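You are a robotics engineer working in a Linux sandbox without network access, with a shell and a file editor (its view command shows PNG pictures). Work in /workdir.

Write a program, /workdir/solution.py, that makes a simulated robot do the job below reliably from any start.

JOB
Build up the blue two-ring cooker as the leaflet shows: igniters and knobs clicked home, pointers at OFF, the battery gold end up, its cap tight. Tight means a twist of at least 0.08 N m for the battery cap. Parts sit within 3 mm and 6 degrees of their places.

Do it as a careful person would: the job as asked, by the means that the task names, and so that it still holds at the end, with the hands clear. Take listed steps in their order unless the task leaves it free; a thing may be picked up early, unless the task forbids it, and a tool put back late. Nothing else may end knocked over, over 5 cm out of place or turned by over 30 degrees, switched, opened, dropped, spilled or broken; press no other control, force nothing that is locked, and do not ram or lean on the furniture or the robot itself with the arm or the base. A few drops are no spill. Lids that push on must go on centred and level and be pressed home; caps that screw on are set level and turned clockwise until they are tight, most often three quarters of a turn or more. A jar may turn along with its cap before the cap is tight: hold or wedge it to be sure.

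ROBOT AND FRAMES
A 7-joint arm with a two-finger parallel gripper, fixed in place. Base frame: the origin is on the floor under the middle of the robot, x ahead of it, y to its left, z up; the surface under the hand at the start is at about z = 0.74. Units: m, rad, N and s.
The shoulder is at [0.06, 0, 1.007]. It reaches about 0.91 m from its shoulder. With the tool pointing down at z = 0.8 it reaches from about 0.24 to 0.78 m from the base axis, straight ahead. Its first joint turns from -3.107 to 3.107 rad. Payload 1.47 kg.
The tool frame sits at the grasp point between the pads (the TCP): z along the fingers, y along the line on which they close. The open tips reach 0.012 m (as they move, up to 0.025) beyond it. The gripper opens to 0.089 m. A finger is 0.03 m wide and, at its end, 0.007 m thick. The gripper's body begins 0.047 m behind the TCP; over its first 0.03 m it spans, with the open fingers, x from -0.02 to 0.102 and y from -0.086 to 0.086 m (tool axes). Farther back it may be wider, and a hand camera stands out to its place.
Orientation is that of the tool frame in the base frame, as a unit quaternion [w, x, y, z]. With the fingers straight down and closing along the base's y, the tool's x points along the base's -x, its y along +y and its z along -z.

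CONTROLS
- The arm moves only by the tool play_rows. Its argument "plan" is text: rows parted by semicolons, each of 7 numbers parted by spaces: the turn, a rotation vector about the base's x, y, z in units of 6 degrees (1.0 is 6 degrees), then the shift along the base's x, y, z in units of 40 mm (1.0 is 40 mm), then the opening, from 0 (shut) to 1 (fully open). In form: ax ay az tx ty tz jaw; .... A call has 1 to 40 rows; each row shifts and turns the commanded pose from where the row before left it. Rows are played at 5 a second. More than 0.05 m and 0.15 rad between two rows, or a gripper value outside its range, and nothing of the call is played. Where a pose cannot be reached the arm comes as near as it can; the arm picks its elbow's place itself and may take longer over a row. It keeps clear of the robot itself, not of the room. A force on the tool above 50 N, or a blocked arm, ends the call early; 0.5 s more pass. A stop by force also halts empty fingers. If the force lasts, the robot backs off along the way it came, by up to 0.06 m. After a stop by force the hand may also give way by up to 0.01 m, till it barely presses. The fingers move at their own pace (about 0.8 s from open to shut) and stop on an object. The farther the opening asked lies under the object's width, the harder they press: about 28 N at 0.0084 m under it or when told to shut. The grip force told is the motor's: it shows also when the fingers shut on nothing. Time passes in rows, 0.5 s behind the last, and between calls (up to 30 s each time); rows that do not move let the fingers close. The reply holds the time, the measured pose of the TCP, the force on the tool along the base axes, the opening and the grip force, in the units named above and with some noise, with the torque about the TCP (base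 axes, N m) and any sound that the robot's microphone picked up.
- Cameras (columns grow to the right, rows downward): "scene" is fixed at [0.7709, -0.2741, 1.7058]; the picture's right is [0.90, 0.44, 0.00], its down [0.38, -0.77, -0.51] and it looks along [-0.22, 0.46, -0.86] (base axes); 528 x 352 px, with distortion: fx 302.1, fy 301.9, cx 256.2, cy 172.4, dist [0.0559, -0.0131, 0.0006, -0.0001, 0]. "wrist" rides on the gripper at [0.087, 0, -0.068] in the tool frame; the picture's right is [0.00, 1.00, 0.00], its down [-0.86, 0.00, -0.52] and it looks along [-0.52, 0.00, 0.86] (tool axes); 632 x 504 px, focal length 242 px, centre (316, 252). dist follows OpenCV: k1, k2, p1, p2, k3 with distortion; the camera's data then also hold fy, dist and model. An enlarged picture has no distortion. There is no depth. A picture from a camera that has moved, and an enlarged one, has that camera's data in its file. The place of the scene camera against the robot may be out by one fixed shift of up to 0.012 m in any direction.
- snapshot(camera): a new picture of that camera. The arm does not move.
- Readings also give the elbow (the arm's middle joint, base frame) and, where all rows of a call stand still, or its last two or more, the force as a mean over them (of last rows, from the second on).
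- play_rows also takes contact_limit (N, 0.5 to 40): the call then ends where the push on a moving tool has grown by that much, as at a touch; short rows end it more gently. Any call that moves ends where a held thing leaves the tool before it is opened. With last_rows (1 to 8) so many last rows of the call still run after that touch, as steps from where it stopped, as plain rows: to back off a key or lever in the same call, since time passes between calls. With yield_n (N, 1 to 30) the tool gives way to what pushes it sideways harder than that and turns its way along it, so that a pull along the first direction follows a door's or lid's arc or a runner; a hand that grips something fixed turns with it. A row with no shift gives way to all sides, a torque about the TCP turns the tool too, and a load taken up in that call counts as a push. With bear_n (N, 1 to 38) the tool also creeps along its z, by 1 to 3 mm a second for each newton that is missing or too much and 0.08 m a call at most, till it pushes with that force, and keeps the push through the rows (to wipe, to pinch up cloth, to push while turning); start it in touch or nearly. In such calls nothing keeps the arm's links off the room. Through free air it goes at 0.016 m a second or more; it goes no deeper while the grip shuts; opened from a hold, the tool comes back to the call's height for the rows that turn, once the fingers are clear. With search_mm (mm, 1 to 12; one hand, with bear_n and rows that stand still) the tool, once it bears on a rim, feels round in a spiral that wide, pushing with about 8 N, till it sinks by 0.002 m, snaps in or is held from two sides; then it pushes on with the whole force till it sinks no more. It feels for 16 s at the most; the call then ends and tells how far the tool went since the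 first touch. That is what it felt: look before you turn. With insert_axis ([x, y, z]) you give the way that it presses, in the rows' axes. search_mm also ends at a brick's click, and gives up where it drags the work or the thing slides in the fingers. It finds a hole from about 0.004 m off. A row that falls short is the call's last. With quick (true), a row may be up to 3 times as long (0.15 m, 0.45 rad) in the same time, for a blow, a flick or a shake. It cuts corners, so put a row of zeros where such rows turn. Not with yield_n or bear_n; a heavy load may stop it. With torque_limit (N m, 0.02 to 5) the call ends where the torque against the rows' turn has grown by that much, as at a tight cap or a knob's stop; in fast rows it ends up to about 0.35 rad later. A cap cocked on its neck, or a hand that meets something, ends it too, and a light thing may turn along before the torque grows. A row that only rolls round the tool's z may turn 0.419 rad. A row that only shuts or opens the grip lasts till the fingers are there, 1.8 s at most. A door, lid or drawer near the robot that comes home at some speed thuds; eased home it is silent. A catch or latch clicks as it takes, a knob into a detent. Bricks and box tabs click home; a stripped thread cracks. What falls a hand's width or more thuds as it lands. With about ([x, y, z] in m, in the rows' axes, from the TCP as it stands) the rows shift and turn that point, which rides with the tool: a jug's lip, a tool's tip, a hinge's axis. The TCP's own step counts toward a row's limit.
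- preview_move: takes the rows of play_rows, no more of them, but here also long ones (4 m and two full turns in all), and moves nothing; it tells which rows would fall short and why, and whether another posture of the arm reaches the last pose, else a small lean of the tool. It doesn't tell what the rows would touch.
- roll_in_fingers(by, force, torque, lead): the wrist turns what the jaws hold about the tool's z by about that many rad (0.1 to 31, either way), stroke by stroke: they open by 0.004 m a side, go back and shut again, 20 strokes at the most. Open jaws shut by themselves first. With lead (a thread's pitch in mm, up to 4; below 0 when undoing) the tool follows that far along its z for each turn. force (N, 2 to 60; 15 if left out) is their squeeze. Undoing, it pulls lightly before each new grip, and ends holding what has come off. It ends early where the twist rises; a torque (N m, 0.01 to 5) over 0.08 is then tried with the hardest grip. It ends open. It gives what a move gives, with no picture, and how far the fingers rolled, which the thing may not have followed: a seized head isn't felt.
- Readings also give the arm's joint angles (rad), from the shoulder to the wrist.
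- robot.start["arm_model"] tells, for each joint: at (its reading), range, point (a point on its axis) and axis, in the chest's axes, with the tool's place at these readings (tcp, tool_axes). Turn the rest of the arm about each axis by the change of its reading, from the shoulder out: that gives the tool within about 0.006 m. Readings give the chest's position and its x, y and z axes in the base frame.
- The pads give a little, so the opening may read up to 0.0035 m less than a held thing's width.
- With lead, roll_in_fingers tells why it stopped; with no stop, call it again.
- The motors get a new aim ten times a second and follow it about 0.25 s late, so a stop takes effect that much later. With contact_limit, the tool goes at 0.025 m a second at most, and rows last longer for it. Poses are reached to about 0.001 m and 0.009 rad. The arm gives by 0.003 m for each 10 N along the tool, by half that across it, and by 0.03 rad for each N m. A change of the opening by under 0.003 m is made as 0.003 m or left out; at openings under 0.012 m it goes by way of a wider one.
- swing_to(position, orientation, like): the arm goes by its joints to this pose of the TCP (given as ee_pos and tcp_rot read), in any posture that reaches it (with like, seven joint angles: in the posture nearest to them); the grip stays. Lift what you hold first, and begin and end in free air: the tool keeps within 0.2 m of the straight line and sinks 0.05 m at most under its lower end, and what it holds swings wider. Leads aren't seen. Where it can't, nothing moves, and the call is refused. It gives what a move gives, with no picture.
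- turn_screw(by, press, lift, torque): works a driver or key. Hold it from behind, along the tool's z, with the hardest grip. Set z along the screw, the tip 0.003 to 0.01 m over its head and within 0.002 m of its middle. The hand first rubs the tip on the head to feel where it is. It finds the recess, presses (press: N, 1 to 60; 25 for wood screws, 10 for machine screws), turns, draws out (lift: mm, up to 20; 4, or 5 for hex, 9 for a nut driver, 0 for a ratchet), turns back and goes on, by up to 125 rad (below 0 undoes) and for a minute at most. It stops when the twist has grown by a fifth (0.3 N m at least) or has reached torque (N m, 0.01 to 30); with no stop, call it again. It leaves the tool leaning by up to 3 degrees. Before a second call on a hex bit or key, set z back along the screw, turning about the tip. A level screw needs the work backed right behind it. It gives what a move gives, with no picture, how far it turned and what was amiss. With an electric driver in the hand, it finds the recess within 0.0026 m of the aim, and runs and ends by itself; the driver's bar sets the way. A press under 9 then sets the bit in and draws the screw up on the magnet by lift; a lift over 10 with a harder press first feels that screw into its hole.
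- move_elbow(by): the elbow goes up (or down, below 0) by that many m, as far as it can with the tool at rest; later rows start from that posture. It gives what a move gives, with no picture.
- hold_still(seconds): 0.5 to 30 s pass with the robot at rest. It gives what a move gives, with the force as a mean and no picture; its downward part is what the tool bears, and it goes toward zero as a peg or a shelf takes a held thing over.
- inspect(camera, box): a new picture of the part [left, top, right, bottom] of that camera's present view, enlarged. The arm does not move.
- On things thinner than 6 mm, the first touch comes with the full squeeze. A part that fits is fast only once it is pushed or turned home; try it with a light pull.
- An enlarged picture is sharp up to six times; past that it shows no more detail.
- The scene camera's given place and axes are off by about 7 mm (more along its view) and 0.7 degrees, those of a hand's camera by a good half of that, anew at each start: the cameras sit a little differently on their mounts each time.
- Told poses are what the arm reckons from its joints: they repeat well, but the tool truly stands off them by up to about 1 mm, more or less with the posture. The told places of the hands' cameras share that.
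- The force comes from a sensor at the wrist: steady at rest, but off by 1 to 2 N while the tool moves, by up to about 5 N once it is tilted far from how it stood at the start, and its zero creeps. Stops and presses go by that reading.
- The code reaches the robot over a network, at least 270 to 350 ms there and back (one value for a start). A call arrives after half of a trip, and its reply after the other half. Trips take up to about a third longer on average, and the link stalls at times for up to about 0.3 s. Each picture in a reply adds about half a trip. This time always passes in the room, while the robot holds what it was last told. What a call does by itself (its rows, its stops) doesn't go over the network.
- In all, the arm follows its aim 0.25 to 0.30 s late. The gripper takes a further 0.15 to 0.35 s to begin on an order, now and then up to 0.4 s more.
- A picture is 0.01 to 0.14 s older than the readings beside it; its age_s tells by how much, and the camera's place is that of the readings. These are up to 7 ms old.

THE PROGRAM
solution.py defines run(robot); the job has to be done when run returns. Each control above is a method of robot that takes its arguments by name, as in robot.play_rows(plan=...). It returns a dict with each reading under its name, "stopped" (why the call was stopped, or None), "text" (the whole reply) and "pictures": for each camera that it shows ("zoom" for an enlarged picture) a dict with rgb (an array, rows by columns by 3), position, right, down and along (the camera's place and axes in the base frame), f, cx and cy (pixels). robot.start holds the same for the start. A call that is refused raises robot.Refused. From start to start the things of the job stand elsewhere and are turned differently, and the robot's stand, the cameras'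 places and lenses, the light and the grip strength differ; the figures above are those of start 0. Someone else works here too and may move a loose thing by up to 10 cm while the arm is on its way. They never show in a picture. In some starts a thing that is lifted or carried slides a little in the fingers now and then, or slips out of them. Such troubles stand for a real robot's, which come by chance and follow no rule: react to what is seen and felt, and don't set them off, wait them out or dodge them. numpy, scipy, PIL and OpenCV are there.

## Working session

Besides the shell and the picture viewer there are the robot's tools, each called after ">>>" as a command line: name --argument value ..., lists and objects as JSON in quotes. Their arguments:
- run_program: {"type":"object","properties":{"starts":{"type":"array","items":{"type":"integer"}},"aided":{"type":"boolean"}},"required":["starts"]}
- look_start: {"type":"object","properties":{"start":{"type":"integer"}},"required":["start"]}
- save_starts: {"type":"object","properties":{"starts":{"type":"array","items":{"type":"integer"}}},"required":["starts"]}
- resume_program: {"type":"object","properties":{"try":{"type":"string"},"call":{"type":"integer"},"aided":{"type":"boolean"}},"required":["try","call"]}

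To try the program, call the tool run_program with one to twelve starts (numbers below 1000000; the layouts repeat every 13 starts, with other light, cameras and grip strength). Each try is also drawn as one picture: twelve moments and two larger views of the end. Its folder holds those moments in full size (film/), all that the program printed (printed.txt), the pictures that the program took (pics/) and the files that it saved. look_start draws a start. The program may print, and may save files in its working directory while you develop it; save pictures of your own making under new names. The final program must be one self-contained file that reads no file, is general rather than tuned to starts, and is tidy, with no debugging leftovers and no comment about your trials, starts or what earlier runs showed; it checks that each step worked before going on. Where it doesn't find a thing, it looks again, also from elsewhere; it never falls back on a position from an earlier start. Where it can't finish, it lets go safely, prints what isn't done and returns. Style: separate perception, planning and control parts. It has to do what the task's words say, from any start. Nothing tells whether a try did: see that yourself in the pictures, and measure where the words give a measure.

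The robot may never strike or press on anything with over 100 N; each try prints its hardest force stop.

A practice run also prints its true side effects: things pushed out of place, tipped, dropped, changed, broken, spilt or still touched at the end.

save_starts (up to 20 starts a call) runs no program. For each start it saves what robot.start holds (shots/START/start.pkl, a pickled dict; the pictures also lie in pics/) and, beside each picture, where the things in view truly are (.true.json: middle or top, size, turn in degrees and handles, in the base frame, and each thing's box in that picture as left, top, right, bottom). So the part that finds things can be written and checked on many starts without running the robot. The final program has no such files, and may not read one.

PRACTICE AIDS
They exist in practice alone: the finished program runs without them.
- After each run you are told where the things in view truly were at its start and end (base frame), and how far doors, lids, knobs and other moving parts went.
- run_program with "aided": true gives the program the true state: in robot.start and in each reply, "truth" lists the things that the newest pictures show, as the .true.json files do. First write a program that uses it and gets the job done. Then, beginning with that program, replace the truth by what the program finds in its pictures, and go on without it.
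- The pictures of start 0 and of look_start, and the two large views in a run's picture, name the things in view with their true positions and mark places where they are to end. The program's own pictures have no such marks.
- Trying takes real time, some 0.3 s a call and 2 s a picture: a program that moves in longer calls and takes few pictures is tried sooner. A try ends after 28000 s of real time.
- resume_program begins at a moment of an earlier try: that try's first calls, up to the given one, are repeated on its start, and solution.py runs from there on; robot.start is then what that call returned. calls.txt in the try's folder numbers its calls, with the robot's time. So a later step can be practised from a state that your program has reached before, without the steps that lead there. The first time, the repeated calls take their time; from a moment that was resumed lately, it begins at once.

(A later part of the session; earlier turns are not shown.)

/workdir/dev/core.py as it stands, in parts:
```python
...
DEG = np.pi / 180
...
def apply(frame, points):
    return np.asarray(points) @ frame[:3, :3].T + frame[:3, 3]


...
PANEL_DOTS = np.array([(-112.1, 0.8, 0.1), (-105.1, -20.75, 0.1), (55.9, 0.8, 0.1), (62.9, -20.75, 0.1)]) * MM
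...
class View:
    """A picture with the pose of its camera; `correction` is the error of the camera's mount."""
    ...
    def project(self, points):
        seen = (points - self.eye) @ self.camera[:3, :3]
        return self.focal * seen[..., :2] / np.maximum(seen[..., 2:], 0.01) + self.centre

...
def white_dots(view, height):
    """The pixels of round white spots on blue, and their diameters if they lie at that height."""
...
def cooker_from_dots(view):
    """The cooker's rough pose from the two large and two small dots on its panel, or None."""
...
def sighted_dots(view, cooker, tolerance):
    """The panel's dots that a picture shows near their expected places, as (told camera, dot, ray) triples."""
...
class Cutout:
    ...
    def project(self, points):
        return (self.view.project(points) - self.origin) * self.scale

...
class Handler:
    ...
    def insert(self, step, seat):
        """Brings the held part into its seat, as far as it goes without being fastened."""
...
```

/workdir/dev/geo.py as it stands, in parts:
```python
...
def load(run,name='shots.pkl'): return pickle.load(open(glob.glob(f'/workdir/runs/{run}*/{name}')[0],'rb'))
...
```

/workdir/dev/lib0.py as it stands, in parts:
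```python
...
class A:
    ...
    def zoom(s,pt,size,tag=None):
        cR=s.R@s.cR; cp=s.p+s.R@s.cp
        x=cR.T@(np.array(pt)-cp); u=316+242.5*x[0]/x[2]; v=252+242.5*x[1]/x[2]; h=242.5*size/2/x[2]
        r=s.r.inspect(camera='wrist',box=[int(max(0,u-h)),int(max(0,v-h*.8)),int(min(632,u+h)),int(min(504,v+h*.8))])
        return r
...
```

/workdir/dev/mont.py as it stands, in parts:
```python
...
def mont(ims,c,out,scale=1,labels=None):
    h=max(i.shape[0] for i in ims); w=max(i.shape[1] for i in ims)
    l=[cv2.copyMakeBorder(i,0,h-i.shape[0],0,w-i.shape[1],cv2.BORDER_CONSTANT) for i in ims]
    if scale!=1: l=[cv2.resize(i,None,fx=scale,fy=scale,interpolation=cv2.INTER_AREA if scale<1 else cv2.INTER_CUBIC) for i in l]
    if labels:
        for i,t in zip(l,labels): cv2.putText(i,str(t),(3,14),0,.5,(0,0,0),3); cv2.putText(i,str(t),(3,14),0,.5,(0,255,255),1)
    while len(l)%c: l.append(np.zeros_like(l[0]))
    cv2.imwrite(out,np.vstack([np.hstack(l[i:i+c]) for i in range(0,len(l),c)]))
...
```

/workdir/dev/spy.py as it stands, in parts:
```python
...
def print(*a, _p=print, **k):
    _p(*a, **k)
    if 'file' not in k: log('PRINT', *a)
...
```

>>> run_program --starts '[39,40,41,42,43,45,46,47,48,49,50,51]' --aided true

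```text
start 39: the program ran to its end; ended at 2745 s after 1376 calls; force stops 0; side effects: none; picture: runs/018_start39/film.png
truly, at the start (base frame, m): mixing tube middle [0.127, 0.44, 0.751], turned 173.0 degrees; large burner crown middle [0.201, 0.455, 0.761], turned 47.0 degrees; large burner cap middle [0.292, 0.391, 0.759], turned -45.0 degrees; round pan support middle [0.386, 0.598, 0.777], turned -90.0 degrees; mixing tube middle [0.841, -0.112, 0.748], turned -134.0 degrees; small burner crown middle [0.707, -0.126, 0.761], turned 22.0 degrees; small burner cap middle [0.702, -0.019, 0.759], turned -45.0 degrees; round pan support middle [0.808, 0.059, 0.779], turned -45.0 degrees; igniter battery middle [0.378, 0.206, 0.777], turned -119.0 degrees; spark igniter middle [0.315, 0.333, 0.756], turned 117.0 degrees; control knob middle [0.271, 0.247, 0.759], turned 100.0 degrees; spark igniter middle [0.609, -0.073, 0.756], turned 20.0 degrees; control knob middle [0.516, 0.002, 0.759], turned -151.0 degrees; battery cap middle [0.474, 0.069, 0.766], turned -90.0 degrees; two-ring cooker body middle [0.556, 0.245, 0.786], turned -45.0 degrees; birch plywood board middle [0.534, 0.223, 0.753], turned -45.0 degrees
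truly, at the end (base frame, m): large burner crown middle [0.517, 0.323, 0.824], turned -133.0 degrees; large burner cap middle [0.517, 0.324, 0.834], turned 119.0 degrees; round pan support middle [0.517, 0.323, 0.831], turned 135.0 degrees; small burner crown middle [0.635, 0.205, 0.824], turned -52.0 degrees; small burner cap middle [0.636, 0.205, 0.834], turned 89.0 degrees; round pan support middle [0.636, 0.204, 0.831], turned -135.0 degrees; spark igniter middle [0.542, 0.297, 0.822], turned -75.0 degrees; control knob middle [0.43, 0.238, 0.816], turned -46.0 degrees; spark igniter middle [0.613, 0.226, 0.822], turned 10.0 degrees; control knob middle [0.549, 0.119, 0.816], turned -43.0 degrees; battery cap middle [0.493, 0.182, 0.824], turned -71.0 degrees; two-ring cooker body middle [0.556, 0.245, 0.786], turned -45.0 degrees; birch plywood board middle [0.534, 0.223, 0.753], turned -45.0 degrees; leaflet middle [0.81, 0.414, 0.873], turned -33.0 degrees
right igniter: dropped for practice
GAVE UP the mixing tube was not found
right mixing tube: dropped for practice
large crown: it slipped out of the fingers
small crown: dropped for practice
left pan support: it is no longer where it was
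right pan support: dropped for practice
battery cap: dropped for practice
BUILT

start 40: the program ran to its end; ended at 1962 s after 972 calls; force stops 0; side effects: none; picture: runs/018_start40/film.png
truly, at the start (base frame, m): mixing tube middle [0.419, 0.469, 0.763], turned 104.0 degrees; large burner crown middle [0.146, 0.447, 0.761], turned -63.0 degrees; large burner cap middle [0.257, 0.426, 0.759], turned -45.0 degrees; round pan support middle [0.273, 0.625, 0.778], turned -108.0 degrees; mixing tube middle [0.701, -0.105, 0.763], turned 59.0 degrees; small burner crown middle [0.663, -0.149, 0.755], turned 36.0 degrees; small burner cap middle [0.61, 0.031, 0.759], turned -9.0 degrees; round pan support middle [0.837, 0.132, 0.779], turned -96.0 degrees; igniter battery middle [0.342, 0.24, 0.777], turned -2.0 degrees; spark igniter middle [0.233, 0.362, 0.756], turned 2.0 degrees; control knob middle [0.256, 0.281, 0.763], turned -3.0 degrees; spark igniter middle [0.518, 0.001, 0.744], turned -35.0 degrees; control knob middle [0.47, 0.047, 0.759], turned 147.0 degrees; battery cap middle [0.41, 0.069, 0.754], turned 145.0 degrees
truly, at the end (base frame, m): large burner crown middle [0.481, 0.359, 0.824], turned 175.0 degrees; large burner cap middle [0.482, 0.359, 0.834], turned 150.0 degrees; round pan support middle [0.481, 0.359, 0.831], turned -135.0 degrees; small burner crown middle [0.599, 0.24, 0.824], turned 52.0 degrees; small burner cap middle [0.6, 0.241, 0.834], turned 33.0 degrees; round pan support middle [0.6, 0.24, 0.831], turned -135.0 degrees; spark igniter middle [0.507, 0.333, 0.822], turned -97.0 degrees; control knob middle [0.395, 0.274, 0.816], turned -45.0 degrees; spark igniter middle [0.578,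 0.262, 0.822], turned 62.0 degrees; control knob middle [0.514, 0.155, 0.816], turned -44.0 degrees; battery cap middle [0.458, 0.218, 0.824], turned -160.0 degrees; two-ring cooker body middle [0.521, 0.281, 0.786], turned -45.0 degrees; birch plywood board middle [0.499, 0.258, 0.753], turned -45.0 degrees; leaflet middle [0.705, 0.502, 0.873], turned -45.0 degrees
right igniter: dropped for practice
left mixing tube: dropped for practice
large crown: dropped for practice
small crown: dropped for practice
small burner cap: dropped for practice
left knob: dropped for practice
BUILT

start 41: the program ran to its end; ended at 2331 s after 1148 calls; force stops 0; side effects: none; picture: runs/018_start41/film.png
truly, at the start (base frame, m): mixing tube middle [0.211, 0.443, 0.763], turned -145.0 degrees; large burner crown middle [0.15, 0.534, 0.757], turned 10.0 degrees; large burner cap middle [0.292, 0.462, 0.759], turned -45.0 degrees; round pan support middle [0.387, 0.63, 0.779], turned -90.0 degrees; mixing tube middle [0.725, -0.081, 0.763], turned 124.0 degrees; small burner crown middle [0.744, 0.055, 0.761], turned -18.0 degrees; small burner cap middle [0.679, 0.013, 0.759], turned 78.0 degrees; round pan support middle [0.844, 0.124, 0.779], turned -137.0 degrees; igniter battery middle [0.429, 0.231, 0.777], turned 47.0 degrees; spark igniter middle [0.267, 0.318, 0.744], turned -102.0 degrees; control knob middle [0.33, 0.286, 0.763], turned -153.0 degrees; spark igniter middle [0.571, 0.013, 0.744], turned -78.0 degrees; control knob middle [0.513, 0.074, 0.758], turned -30.0 degrees; battery cap middle [0.462, 0.189, 0.766], turned 56.0 degrees; two-ring cooker body middle [0.556, 0.315, 0.786], turned -45.0 degrees; birch plywood board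 middle [0.534, 0.293, 0.753], turned -45.0 degrees
truly, at the end (base frame, m): large burner crown middle [0.516, 0.394, 0.824], turned 117.0 degrees; large burner cap middle [0.517, 0.393, 0.834], turned 45.0 degrees; round pan support middle [0.516, 0.393, 0.831], turned -135.0 degrees; small burner crown middle [0.635, 0.275, 0.824], turned 98.0 degrees; small burner cap middle [0.635, 0.276, 0.834], turned -162.0 degrees; round pan support middle [0.635, 0.276, 0.831], turned -135.0 degrees; spark igniter middle [0.542, 0.367, 0.822], turned -100.0 degrees; control knob middle [0.357, 0.255, 0.763], turned 7.0 degrees; spark igniter middle [0.613, 0.297, 0.822], turned -164.0 degrees; control knob middle [0.549, 0.19, 0.816], turned -44.0 degrees; battery cap middle [0.493, 0.253, 0.824], turned 80.0 degrees; two-ring cooker body middle [0.556, 0.315, 0.786], turned -45.0 degrees; birch plywood board middle [0.534, 0.294, 0.753], turned -45.0 degrees; leaflet middle [0.784, 0.502, 0.873], turned -48.0 degrees
left igniter: dropped for practice
right igniter: dropped for practice
large crown: dropped for practice
small crown: dropped for practice
small burner cap: dropped for practice
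battery cap: dropped for practice
left knob: dropped for practice
left knob: its place can't be reached with that hold
left knob: its place can't be reached with that hold
left knob: its place can't be reached with that hold
left knob: its place can't be reached with that hold
left knob: its place can't be reached with that hold
left knob: its place can't be reached with that hold
left knob: its place can't be reached with that hold
left knob: its place can't be reached with that hold
left knob: its place can't be reached with that hold
GAVE UP the left knob could not be fitted
BUILT

start 42: the program ran to its end; ended at 173 s after 70 calls; force stops 0; side effects: none; picture: runs/018_start42/film.png
truly, at the start (base frame, m): mixing tube middle [0.095, 0.421, 0.748], turned -133.0 degrees; large burner crown middle [0.369, 0.399, 0.761], turned -28.0 degrees; large burner cap middle [0.272, 0.343, 0.759], turned -45.0 degrees; round pan support middle [0.289, 0.553, 0.778], turned 1.0 degrees; mixing tube middle [0.772, -0.182, 0.748], turned -135.0 degrees; small burner crown middle [0.595, -0.134, 0.761], turned -109.0 degrees; small burner cap middle [0.629, -0.023, 0.759], turned -24.0 degrees; round pan support middle [0.813, 0.007, 0.779], turned 120.0 degrees; igniter battery middle [0.392, 0.121, 0.777], turned 76.0 degrees; spark igniter middle [0.217, 0.224, 0.744], turned 149.0 degrees; control knob middle [0.306, 0.14, 0.759], turned -117.0 degrees; spark igniter middle [0.546, -0.034, 0.756], turned 122.0 degrees; control knob middle [0.465, -0.004, 0.763], turned -130.0 degrees; battery cap middle [0.419, 0.082, 0.766], turned 112.0 degrees; two-ring cooker body middle [0.52, 0.209, 0.786], turned -45.0 degrees
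truly, at the end (base frame, m): mixing tube middle [0.095, 0.421, 0.748], turned -133.0 degrees; large burner crown middle [0.369, 0.399, 0.761], turned -28.0 degrees; large burner cap middle [0.272, 0.343, 0.759], turned -45.0 degrees; round pan support middle [0.289, 0.553, 0.778], turned 1.0 degrees; mixing tube middle [0.772, -0.182, 0.748], turned -135.0 degrees; small burner crown middle [0.595, -0.134, 0.761], turned -109.0 degrees; small burner cap middle [0.629, -0.023, 0.759], turned -24.0 degrees; round pan support middle [0.813, 0.007, 0.779], turned 120.0 degrees; igniter battery middle [0.392, 0.121, 0.777], turned 76.0 degrees; control knob middle [0.306, 0.14, 0.759], turned -117.0 degrees; spark igniter middle [0.546, -0.034, 0.756], turned 122.0 degrees; control knob middle [0.465, -0.004, 0.763], turned -130.0 degrees; battery cap middle [0.419, 0.082, 0.766], turned 112.0 degrees; two-ring cooker body middle [0.52, 0.209, 0.786], turned -45.0 degrees; birch plywood board middle [0.499, 0.187, 0.753], turned -45.0 degrees
   raise Stuck("the dots on the cooker's panel were not seen well enough")
<run_path>.Stuck: the dots on the cooker's panel were not seen well enough

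start 43: the program ran to its end; ended at 2173 s after 1108 calls; force stops 0; side effects: none; picture: runs/018_start43/film.png
truly, at the start (base frame, m): mixing tube middle [0.314, 0.539, 0.763], turned 40.0 degrees; large burner crown middle [0.124, 0.484, 0.761], turned 40.0 degrees; large burner cap middle [0.281, 0.458, 0.759], turned 138.0 degrees; round pan support middle [0.197, 0.646, 0.779], turned 167.0 degrees; mixing tube middle [0.784, 0.037, 0.763], turned -34.0 degrees; small burner crown middle [0.643, -0.01, 0.761], turned 12.0 degrees; small burner cap middle [0.634, 0.098, 0.759], turned -70.0 degrees; round pan support middle [0.808, 0.188, 0.779], turned -146.0 degrees; igniter battery middle [0.361, 0.276, 0.777], turned -45.0 degrees; spark igniter middle [0.273, 0.386, 0.756], turned -8.0 degrees; control knob middle [0.301, 0.336, 0.763], turned -70.0 degrees; spark igniter middle [0.572, 0.13, 0.756], turned 116.0 degrees; control knob middle [0.506, 0.113, 0.763], turned -150.0 degrees; battery cap middle [0.468, 0.178, 0.766], turned -64.0 degrees
truly, at the end (base frame, m): large burner crown middle [0.481, 0.43, 0.824], turned 43.0 degrees; large burner cap middle [0.481, 0.43, 0.834], turned 138.0 degrees; round pan support middle [0.481, 0.43, 0.831], turned 135.0 degrees; small burner crown middle [0.628, 0.196, 0.774], turned 45.0 degrees; small burner cap middle [0.599, 0.312, 0.832], turned 10.0 degrees; round pan support middle [0.599, 0.311, 0.831], turned 135.0 degrees; spark igniter middle [0.507, 0.403, 0.822], turned -14.0 degrees; control knob middle [0.395, 0.344, 0.816], turned -46.0 degrees; spark igniter middle [0.578, 0.332, 0.822], turned 146.0 degrees; control knob middle [0.514, 0.225, 0.816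], turned -43.0 degrees; battery cap middle [0.458, 0.288, 0.824], turned -56.0 degrees; two-ring cooker body middle [0.521, 0.351, 0.786], turned -45.0 degrees; birch plywood board middle [0.499, 0.329, 0.753], turned -45.0 degrees; leaflet middle [0.713, 0.584, 0.873], turned -41.0 degrees
left igniter: dropped for practice
large crown: dropped for practice
small crown: dropped for practice
GAVE UP the small crown was not found
small burner cap: dropped for practice
left pan support: dropped for practice
battery: dropped for practice
right knob: dropped for practice
BUILT

start 45: the program ran to its end; ended at 2460 s after 1140 calls; force stops 1, the hardest at 50 N; side effects: none; picture: runs/018_start45/film.png
truly, at the start (base frame, m): mixing tube middle [0.266, 0.126, 0.751], turned -92.0 degrees; large burner crown middle [0.343, 0.332, 0.761], turned 6.0 degrees; large burner cap middle [0.383, 0.22, 0.759], turned -90.0 degrees; round pan support middle [0.517, 0.262, 0.779], turned 77.0 degrees; mixing tube middle [0.309, -0.432, 0.763], turned -113.0 degrees; small burner crown middle [0.304, -0.511, 0.755], turned -72.0 degrees; small burner cap middle [0.417, -0.349, 0.759], turned -94.0 degrees; round pan support middle [0.548, -0.43, 0.779], turned 72.0 degrees; igniter battery middle [0.244, -0.011, 0.747], turned -89.0 degrees; spark igniter middle [0.319, 0.202, 0.756], turned 77.0 degrees; control knob middle [0.304, 0.048, 0.763], turned 31.0 degrees; spark igniter middle [0.351, -0.334, 0.756], turned -28.0 degrees; control knob middle [0.3, -0.215, 0.763], turned -65.0 degrees; battery cap middle [0.3, -0.13, 0.766], turned -90.0 degrees; two-ring cooker body middle [0.466, -0.07, 0.786], turned -90.0 degrees; birch plywood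 board middle [0.435, -0.07, 0.753], turned -90.0 degrees
truly, at the end (base frame, m): large burner crown middle [0.494, 0.014, 0.824], turned 51.0 degrees; large burner cap middle [0.495, 0.014, 0.834], turned 16.0 degrees; round pan support middle [0.494, 0.014, 0.831], turned 0.0 degrees; small burner crown middle [0.494, -0.153, 0.824], turned 175.0 degrees; small burner cap middle [0.494, -0.153, 0.834], turned 55.0 degrees; round pan support middle [0.493, -0.154, 0.831], turned -3.0 degrees; spark igniter middle [0.494, -0.023, 0.822], turned -11.0 degrees; control knob middle [0.373, 0.014, 0.816], turned -89.0 degrees; spark igniter middle [0.494, -0.123, 0.822], turned 168.0 degrees; control knob middle [0.372, -0.154, 0.816], turned -90.0 degrees; battery cap middle [0.378, -0.07, 0.824], turned 136.0 degrees; two-ring cooker body middle [0.467, -0.07, 0.786], turned -90.0 degrees; birch plywood board middle [0.435, -0.07, 0.753], turned -90.0 degrees; leaflet middle [0.726, -0.066, 0.873], turned -95.0 degrees
left igniter: dropped for practice
right igniter: dropped for practice
small crown: dropped for practice
small burner cap: dropped for practice
left pan support: no way to take it was found
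right pan support: dropped for practice
GAVE UP the pan support was not found
right knob: dropped for practice
BUILT

start 46: the program ran to its end; ended at 2833 s after 1403 calls; force stops 0; side effects: none; picture: runs/018_start46/film.png
truly, at the start (base frame, m): mixing tube middle [0.397, 0.443, 0.763], turned 134.0 degrees; large burner crown middle [0.236, 0.375, 0.761], turned 34.0 degrees; large burner cap middle [0.363, 0.391, 0.759], turned -45.0 degrees; round pan support middle [0.316, 0.557, 0.778], turned -1.0 degrees; mixing tube middle [0.557, 0.106, 0.763], turned -135.0 degrees; small burner crown middle [0.818, -0.165, 0.761], turned -145.0 degrees; small burner cap middle [0.752, 0.02, 0.759], turned 93.0 degrees; round pan support middle [0.942, -0.018, 0.779], turned 113.0 degrees; igniter battery middle [0.425, 0.217, 0.777], turned 40.0 degrees; spark igniter middle [0.335, 0.325, 0.756], turned 79.0 degrees; control knob middle [0.388, 0.317, 0.763], turned 127.0 degrees; spark igniter middle [0.621, -0.046, 0.744], turned 51.0 degrees; control knob middle [0.588, 0.016, 0.763], turned 105.0 degrees; battery cap middle [0.534, 0.071, 0.766], turned 31.0 degrees
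truly, at the end (base frame, m): large burner crown middle [0.586, 0.324, 0.824], turned 34.0 degrees; large burner cap middle [0.586, 0.323, 0.834], turned -41.0 degrees; round pan support middle [0.586, 0.324, 0.831], turned -45.0 degrees; small burner crown middle [0.705, 0.205, 0.824], turned -127.0 degrees; small burner cap middle [0.705, 0.205, 0.834], turned 173.0 degrees; round pan support middle [0.705, 0.205, 0.831], turned 135.0 degrees; spark igniter middle [0.613, 0.297, 0.822], turned -55.0 degrees; control knob middle [0.501, 0.238, 0.816], turned -45.0 degrees; spark igniter middle [0.683, 0.226, 0.822], turned -74.0 degrees; control knob middle [0.574, 0.042, 0.763], turned -64.0 degrees; battery cap middle [0.564, 0.182, 0.824], turned -28.0 degrees; two-ring cooker body middle [0.627, 0.245, 0.786], turned -45.0 degrees; birch plywood board middle [0.605, 0.223, 0.753], turned -45.0 degrees; leaflet middle [0.801, 0.471, 0.873], turned -37.0 degrees
right igniter: dropped for practice
left mixing tube: dropped for practice
right mixing tube: dropped for practice
GAVE UP the mixing tube was not found
small crown: dropped for practice
large burner cap: dropped for practice
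small burner cap: dropped for practice
small burner cap: no way to take it was found
small burner cap: no way to take it was found
small burner cap: no way to take it was found
small burner cap: no way to take it was found
small burner cap: no way to take it was found
small burner cap: no way to take it was found
small burner cap: no way to take it was found
GAVE UP the small burner cap could not be fitted
right pan support: it slipped out of the fingers
battery cap: dropped for practice
right knob: dropped for practice
right knob: its place can't be reached with that hold
right knob: its place can't be reached with that hold
right knob: its place can't be reached with that hold
right knob: its place can't be reached with that hold
right knob: its place can't be reached with that hold
right knob: its place can't be reached with that hold
right knob: its place can't be reached with that hold
right knob: its place can't be reached with that hold
right knob: its place can't be reached with that hold
GAVE UP the right knob could not be fitted
BUILT

start 47: the program ran to its end; ended at 2939 s after 1345 calls; force stops 0; side effects: camp tube small on the floor; picture: runs/018_start47/film.png
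truly, at the start (base frame, m): mixing tube middle [0.258, 0.17, 0.748], turned -45.0 degrees; large burner crown middle [0.088, 0.445, 0.761], turned -79.0 degrees; large burner cap middle [0.221, 0.391, 0.759], turned -45.0 degrees; round pan support middle [0.264, 0.548, 0.779], turned 137.0 degrees; mixing tube middle [0.62, 0.098, 0.763], turned 155.0 degrees; small burner crown middle [0.615, -0.134, 0.761], turned -29.0 degrees; small burner cap middle [0.617, 0.011, 0.759], turned 58.0 degrees; round pan support middle [0.804, -0.016, 0.779], turned -58.0 degrees; igniter battery middle [0.343, 0.146, 0.777], turned -49.0 degrees; spark igniter middle [0.168, 0.242, 0.745], turned -121.0 degrees; control knob middle [0.244, 0.235, 0.763], turned -27.0 degrees; spark igniter middle [0.556, -0.007, 0.756], turned 84.0 degrees; control knob middle [0.474, -0.029, 0.758], turned 68.0 degrees; battery cap middle [0.445, 0.031, 0.766], turned 131.0 degrees
truly, at the end (base frame, m): large burner crown middle [0.444, 0.323, 0.824], turned 161.0 degrees; large burner cap middle [0.444, 0.323, 0.834], turned 87.0 degrees; round pan support middle [0.444, 0.324, 0.831], turned 135.0 degrees; small burner crown middle [0.563, 0.204, 0.824], turned -29.0 degrees; small burner cap middle [0.563, 0.205, 0.834], turned 142.0 degrees; round pan support middle [0.563, 0.205, 0.831], turned -135.0 degrees; spark igniter middle [0.471, 0.297, 0.822], turned 14.0 degrees; control knob middle [0.359, 0.238, 0.816], turned -45.0 degrees; spark igniter middle [0.542, 0.226, 0.822], turned 126.0 degrees; control knob middle [0.446, 0.043, 0.763], turned -104.0 degrees; battery cap middle [0.422, 0.182, 0.824], turned 92.0 degrees; two-ring cooker body middle [0.485, 0.245,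 0.786], turned -45.0 degrees; birch plywood board middle [0.463, 0.223, 0.753], turned -45.0 degrees; leaflet middle [0.655, 0.48, 0.873], turned -55.0 degrees
right igniter: dropped for practice
right mixing tube: dropped for practice
GAVE UP the mixing tube was not found
large burner cap: dropped for practice
small burner cap: dropped for practice
right pan support: dropped for practice
battery: dropped for practice
left knob: dropped for practice
right knob: dropped for practice
right knob: its place can't be reached with that hold
right knob: its place can't be reached with that hold
right knob: its place can't be reached with that hold
right knob: its place can't be reached with that hold
right knob: its place can't be reached with that hold
right knob: its place can't be reached with that hold
right knob: its place can't be reached with that hold
right knob: its place can't be reached with that hold
right knob: its place can't be reached with that hold
GAVE UP the right knob could not be fitted
BUILT

start 48: the program ran to its end; ended at 2389 s after 1142 calls; force stops 0; side effects: none; picture: runs/018_start48/film.png
truly, at the start (base frame, m): mixing tube middle [0.168, 0.404, 0.763], turned -126.0 degrees; large burner crown middle [0.238, 0.489, 0.761], turned 47.0 degrees; large burner cap middle [0.288, 0.398, 0.759], turned 21.0 degrees; round pan support middle [0.34, 0.629, 0.777], turned -9.0 degrees; mixing tube middle [0.578, -0.074, 0.748], turned 132.0 degrees; small burner crown middle [0.652, -0.112, 0.761], turned -72.0 degrees; small burner cap middle [0.617, 0.024, 0.759], turned -63.0 degrees; round pan support middle [0.723, 0.109, 0.779], turned 44.0 degrees; igniter battery middle [0.361, 0.205, 0.777], turned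 -45.0 degrees; control knob middle [0.333, 0.24, 0.763], turned 114.0 degrees; spark igniter middle [0.552, 0.017, 0.756], turned 139.0 degrees; control knob middle [0.518, 0.056, 0.763], turned -57.0 degrees; battery cap middle [0.445, 0.12, 0.766], turned -45.0 degrees; two-ring cooker body middle [0.52, 0.28, 0.786], turned -45.0 degrees; birch plywood board middle [0.499, 0.258, 0.753], turned -45.0 degrees
truly, at the end (base frame, m): mixing tube middle [0.477, 0.369, 0.852], turned 86.0 degrees; large burner crown middle [0.48, 0.358, 0.824], turned -28.0 degrees; large burner cap middle [0.48, 0.358, 0.834], turned -99.0 degrees; round pan support middle [0.48, 0.358, 0.831], turned -45.0 degrees; small burner crown middle [0.599, 0.24, 0.824], turned 55.0 degrees; small burner cap middle [0.599, 0.241, 0.834], turned -105.0 degrees; round pan support middle [0.599, 0.24, 0.831], turned 45.0 degrees; spark igniter middle [0.507, 0.332, 0.822], turned 108.0 degrees; control knob middle [0.343, 0.243, 0.763], turned -154.0 degrees; spark igniter middle [0.578, 0.261, 0.822], turned 75.0 degrees; control knob middle [0.514, 0.154, 0.816], turned -45.0 degrees; battery cap middle [0.458, 0.217, 0.824], turned -44.0 degrees; two-ring cooker body middle [0.521, 0.28, 0.786], turned -45.0 degrees; birch plywood board middle [0.499, 0.258, 0.753], turned -45.0 degrees; leaflet middle [0.765, 0.447, 0.873], turned -47.0 degrees
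left mixing tube: dropped for practice
GAVE UP the mixing tube was not found
right mixing tube: dropped for practice
small crown: dropped for practice
small burner cap: dropped for practice
left knob: dropped for practice
left knob: its place can't be reached with that hold
left knob: its place can't be reached with that hold
left knob: its place can't be reached with that hold
left knob: its place can't be reached with that hold
left knob: its place can't be reached with that hold
left knob: its place can't be reached with that hold
left knob: its place can't be reached with that hold
left knob: its place can't be reached with that hold
left knob: no way to take it was found
GAVE UP the left knob could not be fitted
BUILT

start 49: the program ran to its end; ended at 1659 s after 787 calls; force stops 0; side effects: none; picture: runs/018_start49/film.png
truly, at the start (base frame, m): mixing tube middle [0.263, 0.205, 0.751], turned -129.0 degrees; large burner crown middle [0.334, 0.215, 0.761], turned 111.0 degrees; large burner cap middle [0.383, 0.083, 0.759], turned 102.0 degrees; round pan support middle [0.521, 0.138, 0.779], turned 86.0 degrees; mixing tube middle [0.286, -0.393, 0.763], turned 139.0 degrees; small burner crown middle [0.488, -0.611, 0.755], turned -74.0 degrees; small burner cap middle [0.342, -0.502, 0.759], turned -91.0 degrees; round pan support middle [0.51, -0.451, 0.779], turned 65.0 degrees; igniter battery middle [0.318, -0.081, 0.777], turned -81.0 degrees; spark igniter middle [0.28, 0.022, 0.756], turned 78.0 degrees; control knob middle [0.3, -0.025, 0.763], turned -115.0 degrees; spark igniter middle [0.253, -0.454, 0.745], turned 11.0 degrees; control knob middle [0.261, -0.307, 0.757], turned 91.0 degrees; battery cap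 middle [0.283, -0.211, 0.766], turned 103.0 degrees; two-ring cooker body middle [0.466, -0.17, 0.786], turned -90.0 degrees; birch plywood board middle [0.435, -0.17, 0.753], turned -90.0 degrees
truly, at the end (base frame, m): large burner crown middle [0.493, -0.087, 0.824], turned 141.0 degrees; large burner cap middle [0.494, -0.087, 0.834], turned 25.0 degrees; round pan support middle [0.494, -0.087, 0.831], turned 0.0 degrees; small burner crown middle [0.494, -0.253, 0.824], turned 118.0 degrees; small burner cap middle [0.494, -0.253, 0.834], turned 74.0 degrees; round pan support middle [0.494, -0.253, 0.831], turned 0.0 degrees; spark igniter middle [0.493, -0.123, 0.822], turned -139.0 degrees; control knob middle [0.372, -0.086, 0.816], turned -89.0 degrees; spark igniter middle [0.494, -0.223, 0.822], turned 169.0 degrees; control knob middle [0.373, -0.254, 0.816], turned -92.0 degrees; battery cap middle [0.377, -0.17, 0.824], turned -17.0 degrees; two-ring cooker body middle [0.466, -0.17, 0.786], turned -90.0 degrees; birch plywood board middle [0.435, -0.17, 0.753], turned -90.0 degrees; leaflet middle [0.73, -0.257, 0.873], turned -89.0 degrees
large burner cap: dropped for practice
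left knob: dropped for practice
BUILT

start 50: the program ran to its end; ended at 1835 s after 852 calls; force stops 0; side effects: none; picture: runs/018_start50/film.png
truly, at the start (base frame, m): mixing tube middle [0.552, 0.065, 0.763], turned -61.0 degrees; large burner crown middle [0.312, 0.222, 0.756], turned 84.0 degrees; large burner cap middle [0.433, 0.12, 0.759], turned -90.0 degrees; round pan support middle [0.6, 0.198, 0.779], turned 146.0 degrees; mixing tube middle [0.491, -0.508, 0.763], turned -35.0 degrees; small burner crown middle [0.492, -0.611, 0.755], turned 141.0 degrees; small burner cap middle [0.429, -0.505, 0.759], turned 40.0 degrees; round pan support middle [0.637, -0.544, 0.777], turned 24.0 degrees; igniter battery middle [0.333, -0.152, 0.777], turned -144.0 degrees; spark igniter middle [0.376, 0.032, 0.756], turned 37.0 degrees; control knob middle [0.334, -0.001, 0.763], turned 109.0 degrees; spark igniter middle [0.397, -0.417, 0.756], turned -83.0 degrees; control knob middle [0.339, -0.363, 0.763], turned -93.0 degrees; battery cap middle [0.35, -0.23, 0.766], turned -90.0 degrees
truly, at the end (base frame, m): large burner crown middle [0.544, -0.086, 0.824], turned 174.0 degrees; large burner cap middle [0.543, -0.086, 0.834], turned -45.0 degrees; round pan support middle [0.543, -0.086, 0.831], turned 0.0 degrees; small burner crown middle [0.543, -0.254, 0.824], turned -46.0 degrees; small burner cap middle [0.544, -0.254, 0.834], turned 176.0 degrees; round pan support middle [0.543, -0.254, 0.831], turned -90.0 degrees; spark igniter middle [0.543, -0.123, 0.822], turned -103.0 degrees; control knob middle [0.422, -0.086, 0.816], turned -90.0 degrees; spark igniter middle [0.543, -0.223, 0.822], turned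 -141.0 degrees; control knob middle [0.422, -0.254, 0.816], turned -90.0 degrees; battery cap middle [0.427, -0.17, 0.824], turned -95.0 degrees; two-ring cooker body middle [0.516, -0.17, 0.786], turned -90.0 degrees; birch plywood board middle [0.485, -0.17, 0.753], turned -90.0 degrees; leaflet middle [0.796, -0.18, 0.873], turned -98.0 degrees
right igniter: dropped for practice
left mixing tube: dropped for practice
right mixing tube: the fingers did not close on it as they should
left pan support: dropped for practice
battery cap: dropped for practice
BUILT

start 51: the program ran to its end; ended at 2085 s after 1015 calls; force stops 0; side effects: none; picture: runs/018_start51/film.png
truly, at the start (base frame, m): mixing tube middle [0.387, 0.362, 0.763], turned 24.0 degrees; large burner crown middle [0.246, 0.383, 0.761], turned -71.0 degrees; large burner cap middle [0.327, 0.426, 0.759], turned -45.0 degrees; round pan support middle [0.4, 0.585, 0.779], turned 62.0 degrees; mixing tube middle [0.598, 0.056, 0.763], turned 142.0 degrees; small burner crown middle [0.81, -0.076, 0.761], turned 45.0 degrees; small burner cap middle [0.736, -0.033, 0.759], turned -33.0 degrees; round pan support middle [0.899, 0.1, 0.779], turned -95.0 degrees; igniter battery middle [0.395, 0.218, 0.777], turned 179.0 degrees; spark igniter middle [0.307, 0.342, 0.756], turned -21.0 degrees; control knob middle [0.338, 0.284, 0.763], turned 30.0 degrees; spark igniter middle [0.632, -0.06, 0.744], turned -56.0 degrees; control knob middle [0.585, 0.002, 0.758], turned 70.0 degrees; battery cap middle [0.537, 0.099, 0.766], turned 12.0 degrees; two-ring cooker body middle [0.591, 0.28, 0.786], turned -45.0 degrees
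truly, at the end (base frame, m): large burner crown middle [0.552, 0.359, 0.824], turned -71.0 degrees; large burner cap middle [0.552, 0.36, 0.834], turned 46.0 degrees; round pan support middle [0.552, 0.359, 0.831], turned 45.0 degrees; small burner crown middle [0.67, 0.241, 0.824], turned 90.0 degrees; small burner cap middle [0.67, 0.241, 0.834], turned -47.0 degrees; round pan support middle [0.67, 0.241, 0.831], turned -46.0 degrees; spark igniter middle [0.578, 0.332, 0.822], turned -90.0 degrees; control knob middle [0.465, 0.273, 0.816], turned -45.0 degrees; spark igniter middle [0.648, 0.261, 0.822], turned 99.0 degrees; control knob middle [0.584, 0.154, 0.816], turned -45.0 degrees; battery cap middle [0.528, 0.217, 0.824], turned 34.0 degrees; two-ring cooker body middle [0.591, 0.28, 0.786], turned -45.0 degrees; birch plywood board middle [0.569, 0.258, 0.753], turned -45.0 degrees; leaflet middle [0.774, 0.508, 0.873], turned -45.0 degrees
left igniter: dropped for practice
right igniter: dropped for practice
left mixing tube: dropped for practice
right mixing tube: dropped for practice
small crown: dropped for practice
large burner cap: dropped for practice
right pan support: the arm does not get there
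right pan support: the arm does not get there
right pan support: dropped for practice
battery: dropped for practice
right knob: dropped for practice
BUILT
```

```bash
cd /workdir; cat runs/018_start42/log.txt | cut -c1-200 | head -30; ls runs/018_start42/pics | head -60 | tr '\n' ' '; python3 dev/sum.py 018_start41 -v | grep -A45 'left knob: dropped' | cut -c1-170
```

```text
[1] swing
[68] Traceback (most recent call last):
  File "solution.py", line 2197, in run
    site = SPY.site = Workplace(SPY); job = Assembly(site); site.calibrate(site.find_cooker()); site.survey()
                                                            ~~~~~~~~~~~~~~^^^^^^^^^^^^^^^^^^^^
  File "solution.py", line 1757, in calibrate
    raise Stuck("the dots on the cooker's panel were not seen well enough")
<run_path>.Stuck: the dots on the cooker's panel were not seen well enough

[68] PRINT    raise Stuck("the dots on the cooker's panel were not seen well enough")
<run_path>.Stuck: the dots on the cooker's panel were not seen well enough

[70] cpu 3.05
000_scene.json 000_scene.png 000_wrist.json 000_wrist.png 004_zoom.json 004_zoom.png 010_zoom.json 010_zoom.png 016_zoom.json 016_zoom.png 021_zoom.json 021_zoom.png 025_zoom.json 025_zoom.png 029_zoom.json 029_zoom.png 033_zoom.json 033_zoom.png 037_zoom.json 037_zoom.png 041_zoom.json 041_zoom.png 045_zoom.json 045_zoom.png 049_zoom.json 049_zoom.png 052_zoom.json 052_zoom.png 056_zoom.json 056_zoom.png 060_zoom.json 060_zoom.png 063_zoom.json 063_zoom.png 068_zoom.json 068_zoom.png 071_zoom.json 071_zoom.png 075_zoom.json 075_zoom.png 078_zoom.json 078_zoom.png 082_zoom.json 082_zoom.png 087_zoom.json 087_zoom.png   s12 [829] PRINT left knob: dropped for practice
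  s12 [840] search knob ['0.60/0.39', '0.21/0.24', '0.24/0.11', '0.18/0.10', '0.13/0.28'] < [0.5 0. -0.8] tilt 124/124>
  s12 [846] measure knob e 0.59 c 0.52 moved [0.2 0.2 0.8] < [0.7 0.2 -0.1] tilt 125/124>
  s12 [846] move rest cost 9.4 w 34 tilt 5
  s12 [850] hover e 0.72 shift [0.1 -0.1 -0. ] < [0.8 0.2 -0.1] tilt 124/124>
  s12 [853] at grasp [0.1 0.3 -0.7] [0. 0. -0.1]
  s12 [854] gripped gap 34.0 of 34.1 [-0.1 -0.1 0. ]
  s12 [855] PRINT left knob: its place can't be reached with that hold
  s12 [859] hold e 0.66 shift [-0.1 0.1 0.1] turn [-0.1 -0.5 0. ] < [0.6 0.2 0.4] tilt 124/124>
  s12 [863] set down [-0.1 -0.8 -0.2] [0.3 -0.1 0.3]
  s12 [871] measure knob e 0.68 c 0.56 moved [-0.1 0.2 0.6] < [0.6 -0.5 0.3] tilt 123/123>
  s12 [871] move rest cost 9.3 w 34 tilt 11
  s12 [875] hover e 0.64 shift [-0.1 -0.3 -0. ] < [0.4 -0.7 0.3] tilt 123/123>
  s12 [878] at grasp [0.2 0.4 -0.9] [-0.1 0. -0.1]
  s12 [879] gripped gap 33.6 of 34.1 [-0.2 0. 0.2]
  s12 [880] PRINT left knob: its place can't be reached with that hold
  s12 [884] hold e 0.63 shift [0.2 0. 0.9] turn [-0.1 0.2 -0.2] < [0.8 -0.5 -0.4] tilt 124/124>
  s12 [888] set down [0.3 -0. -0.7] [0.7 -0.3 1.6]
  s12 [896] measure knob e 0.68 c 0.46 moved [0. 0.1 0.9] < [0.7 0.3 0.4] tilt 123/123>
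  s12 [896] move rest cost 9.6 w 34 tilt 14
  s12 [900] hover e 0.69 shift [-0.2 -0.1 -0. ] < [0.6 0.2 0.4] tilt 123/123>
  s12 [903] at grasp [0.2 0.3 -0.4] [0. -0.1 0.1]
  s12 [904] gripped gap 34.0 of 34.1 [0.2 -0.2 0.6]
  s12 [905] PRINT left knob: its place can't be reached with that hold
  s12 [909] hold e 0.74 shift [0.4 0.3 1.1] turn [0. 1.2 0.2] < [1.1 -0.3 -1.2] tilt 124/124>
  s12 [913] set down [-0.6 -0.5 -0.4] [-0.1 -0.2 0.1]
  s12 [921] measure knob e 0.68 c 0.52 moved [-0.2 -0.4 -0.2] < [0.8 -0.7 -0.2] tilt 122/122>
  s12 [921] move rest cost 9.5 w 34 tilt 14
  s12 [925] hover e 0.56 shift [-0. -0.2 -0. ] < [0.7 -0.9 -0.2] tilt 122/122>
  s12 [928] at grasp [0.2 -0.5 -0. ] [-0.1 0. 0. ]
  s12 [929] gripped gap 34.9 of 34.1 [-0.1 0.2 0. ]
  s12 [930] PRINT left knob: its place can't be reached with that hold
  s12 [934] hold e 0.52 shift [-0.8 -0. 0.1] turn [-0.1 -1. -0.1] < [0.1 -0.4 -0.5] tilt 123/122>
  s12 [938] set down [0.5 0.3 0.3] [0. 0. 0.3]
  s12 [946] measure knob e 0.58 c 0.40 moved [0.2 -0.4 -0.1] < [0.4 -1. -0. ] tilt 123/122>
  s12 [946] move rest cost 9.8 w 34 tilt 25
  s12 [951] hover e 0.63 shift [-0.3 0. -0. ] < [0.1 -1. -0. ] tilt 123/122>
  s12 [954] at grasp [0.1 -0.2 -0.7] [0.1 0. -0.1]
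  s12 [955] gripped gap 34.0 of 34.1 [0.2 -0.2 0. ]
  s12 [956] PRINT left knob: its place can't be reached with that hold
  s12 [960] hold e 0.62 shift [0.1 0.1 1.1] turn [0. -0.5 -0.4] < [0.1 -0.2 -0.6] tilt 122/122>
  s12 [964] set down [-0.2 0.3 -0.5] [0.1 0. 0.4]
  s12 [972] measure knob e 0.57 c 0.47 moved [-0. -0.3 0.4] < [-0.1 0. -0.1] tilt 122/122>
  s12 [972] move rest cost 10.0 w 34 tilt 17
  s12 [976] hover e 0.58 shift [0. -0.2 -0. ] < [-0.1 -0.2 -0.1] tilt 122/122>
  s12 [979] at grasp [0.3 -0.2 -0.3] [0. -0.1 0. ]
```

```bash
cd /workdir/dev; cat mont.py; cat > c42.py <<'E'
import sys,json,glob; sys.path.insert(0,'/workdir/dev')
from core import *
from mont import mont
np.set_printoptions(precision=1,suppress=True,linewidth=190)
d='/workdir/runs/018_start42/pics/'; V=[]
for f in sorted(glob.glob(d+'*zoom.json')):
    j=json.load(open(f)); j['rgb']=cv2.imread(f[:-4]+'png')[...,::-1].copy(); V.append(View(j))
C=cooker_from_dots(V[0]); print(C[:3,3]*1000, np.arctan2(C[1,0],C[0,0])/DEG)
ims=[]
for v in V[:6]:
    px,dm=white_dots(v,C[2,3]); im=np.ascontiguousarray(v.rgb[...,::-1]); print(len(px),dm*1000,len(sighted_dots(v,C,.012)))
    for p in px: cv2.circle(im,tuple(p.astype(int).tolist()),12,(0,255,0),1)
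    for p in v.project(apply(C,PANEL_DOTS)): cv2.drawMarker(im,tuple(p.astype(int).tolist()),(0,0,255),0,8)
    ims.append(im)
mont(ims,3,'/workdir/dev/a.png',.62)
E
python3 c42.py
```

```text
import sys,cv2,glob,numpy as np
def mont(ims,c,out,scale=1,labels=None):
    h=max(i.shape[0] for i in ims); w=max(i.shape[1] for i in ims)
    l=[cv2.copyMakeBorder(i,0,h-i.shape[0],0,w-i.shape[1],cv2.BORDER_CONSTANT) for i in ims]
    if scale!=1: l=[cv2.resize(i,None,fx=scale,fy=scale,interpolation=cv2.INTER_AREA if scale<1 else cv2.INTER_CUBIC) for i in l]
    if labels:
        for i,t in zip(l,labels): cv2.putText(i,str(t),(3,14),0,.5,(0,0,0),3); cv2.putText(i,str(t),(3,14),0,.5,(0,255,255),1)
    while len(l)%c: l.append(np.zeros_like(l[0]))
    cv2.imwrite(out,np.vstack([np.hstack(l[i:i+c]) for i in range(0,len(l),c)]))
if __name__=='__main__':
    d=sys.argv[1]; idx=sys.argv[2]; c=int(sys.argv[3]); sc=float(sys.argv[4]) if len(sys.argv)>4 else 1
    ids=[]
    for t in idx.split(','):
        if '-' in t: a,b=t.split('-'); ids+=range(int(a),int(b)+1)
        else: ids.append(int(t))
    d=glob.glob(f'runs/{d}*')[0]
    fs=[f for i in ids for f in sorted(glob.glob(f'{d}/pics/{i:03d}_*.png'))]
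    mont([cv2.imread(f) for f in fs],c,'dev/a.png',sc,[f.split('/')[-1][:-4] for f in fs])
[457.3 152.4 813. ] -45.07864090402082
4 [4.7 8.8 4.8 9. ] 4
3 [8.4 4.5 8.4] 0
2 [4.5 8.6] 0
5 [4.5 8.4 8.5 4.6 5.5] 0
0 [] 0
2 [4.5 8.6] 2
```

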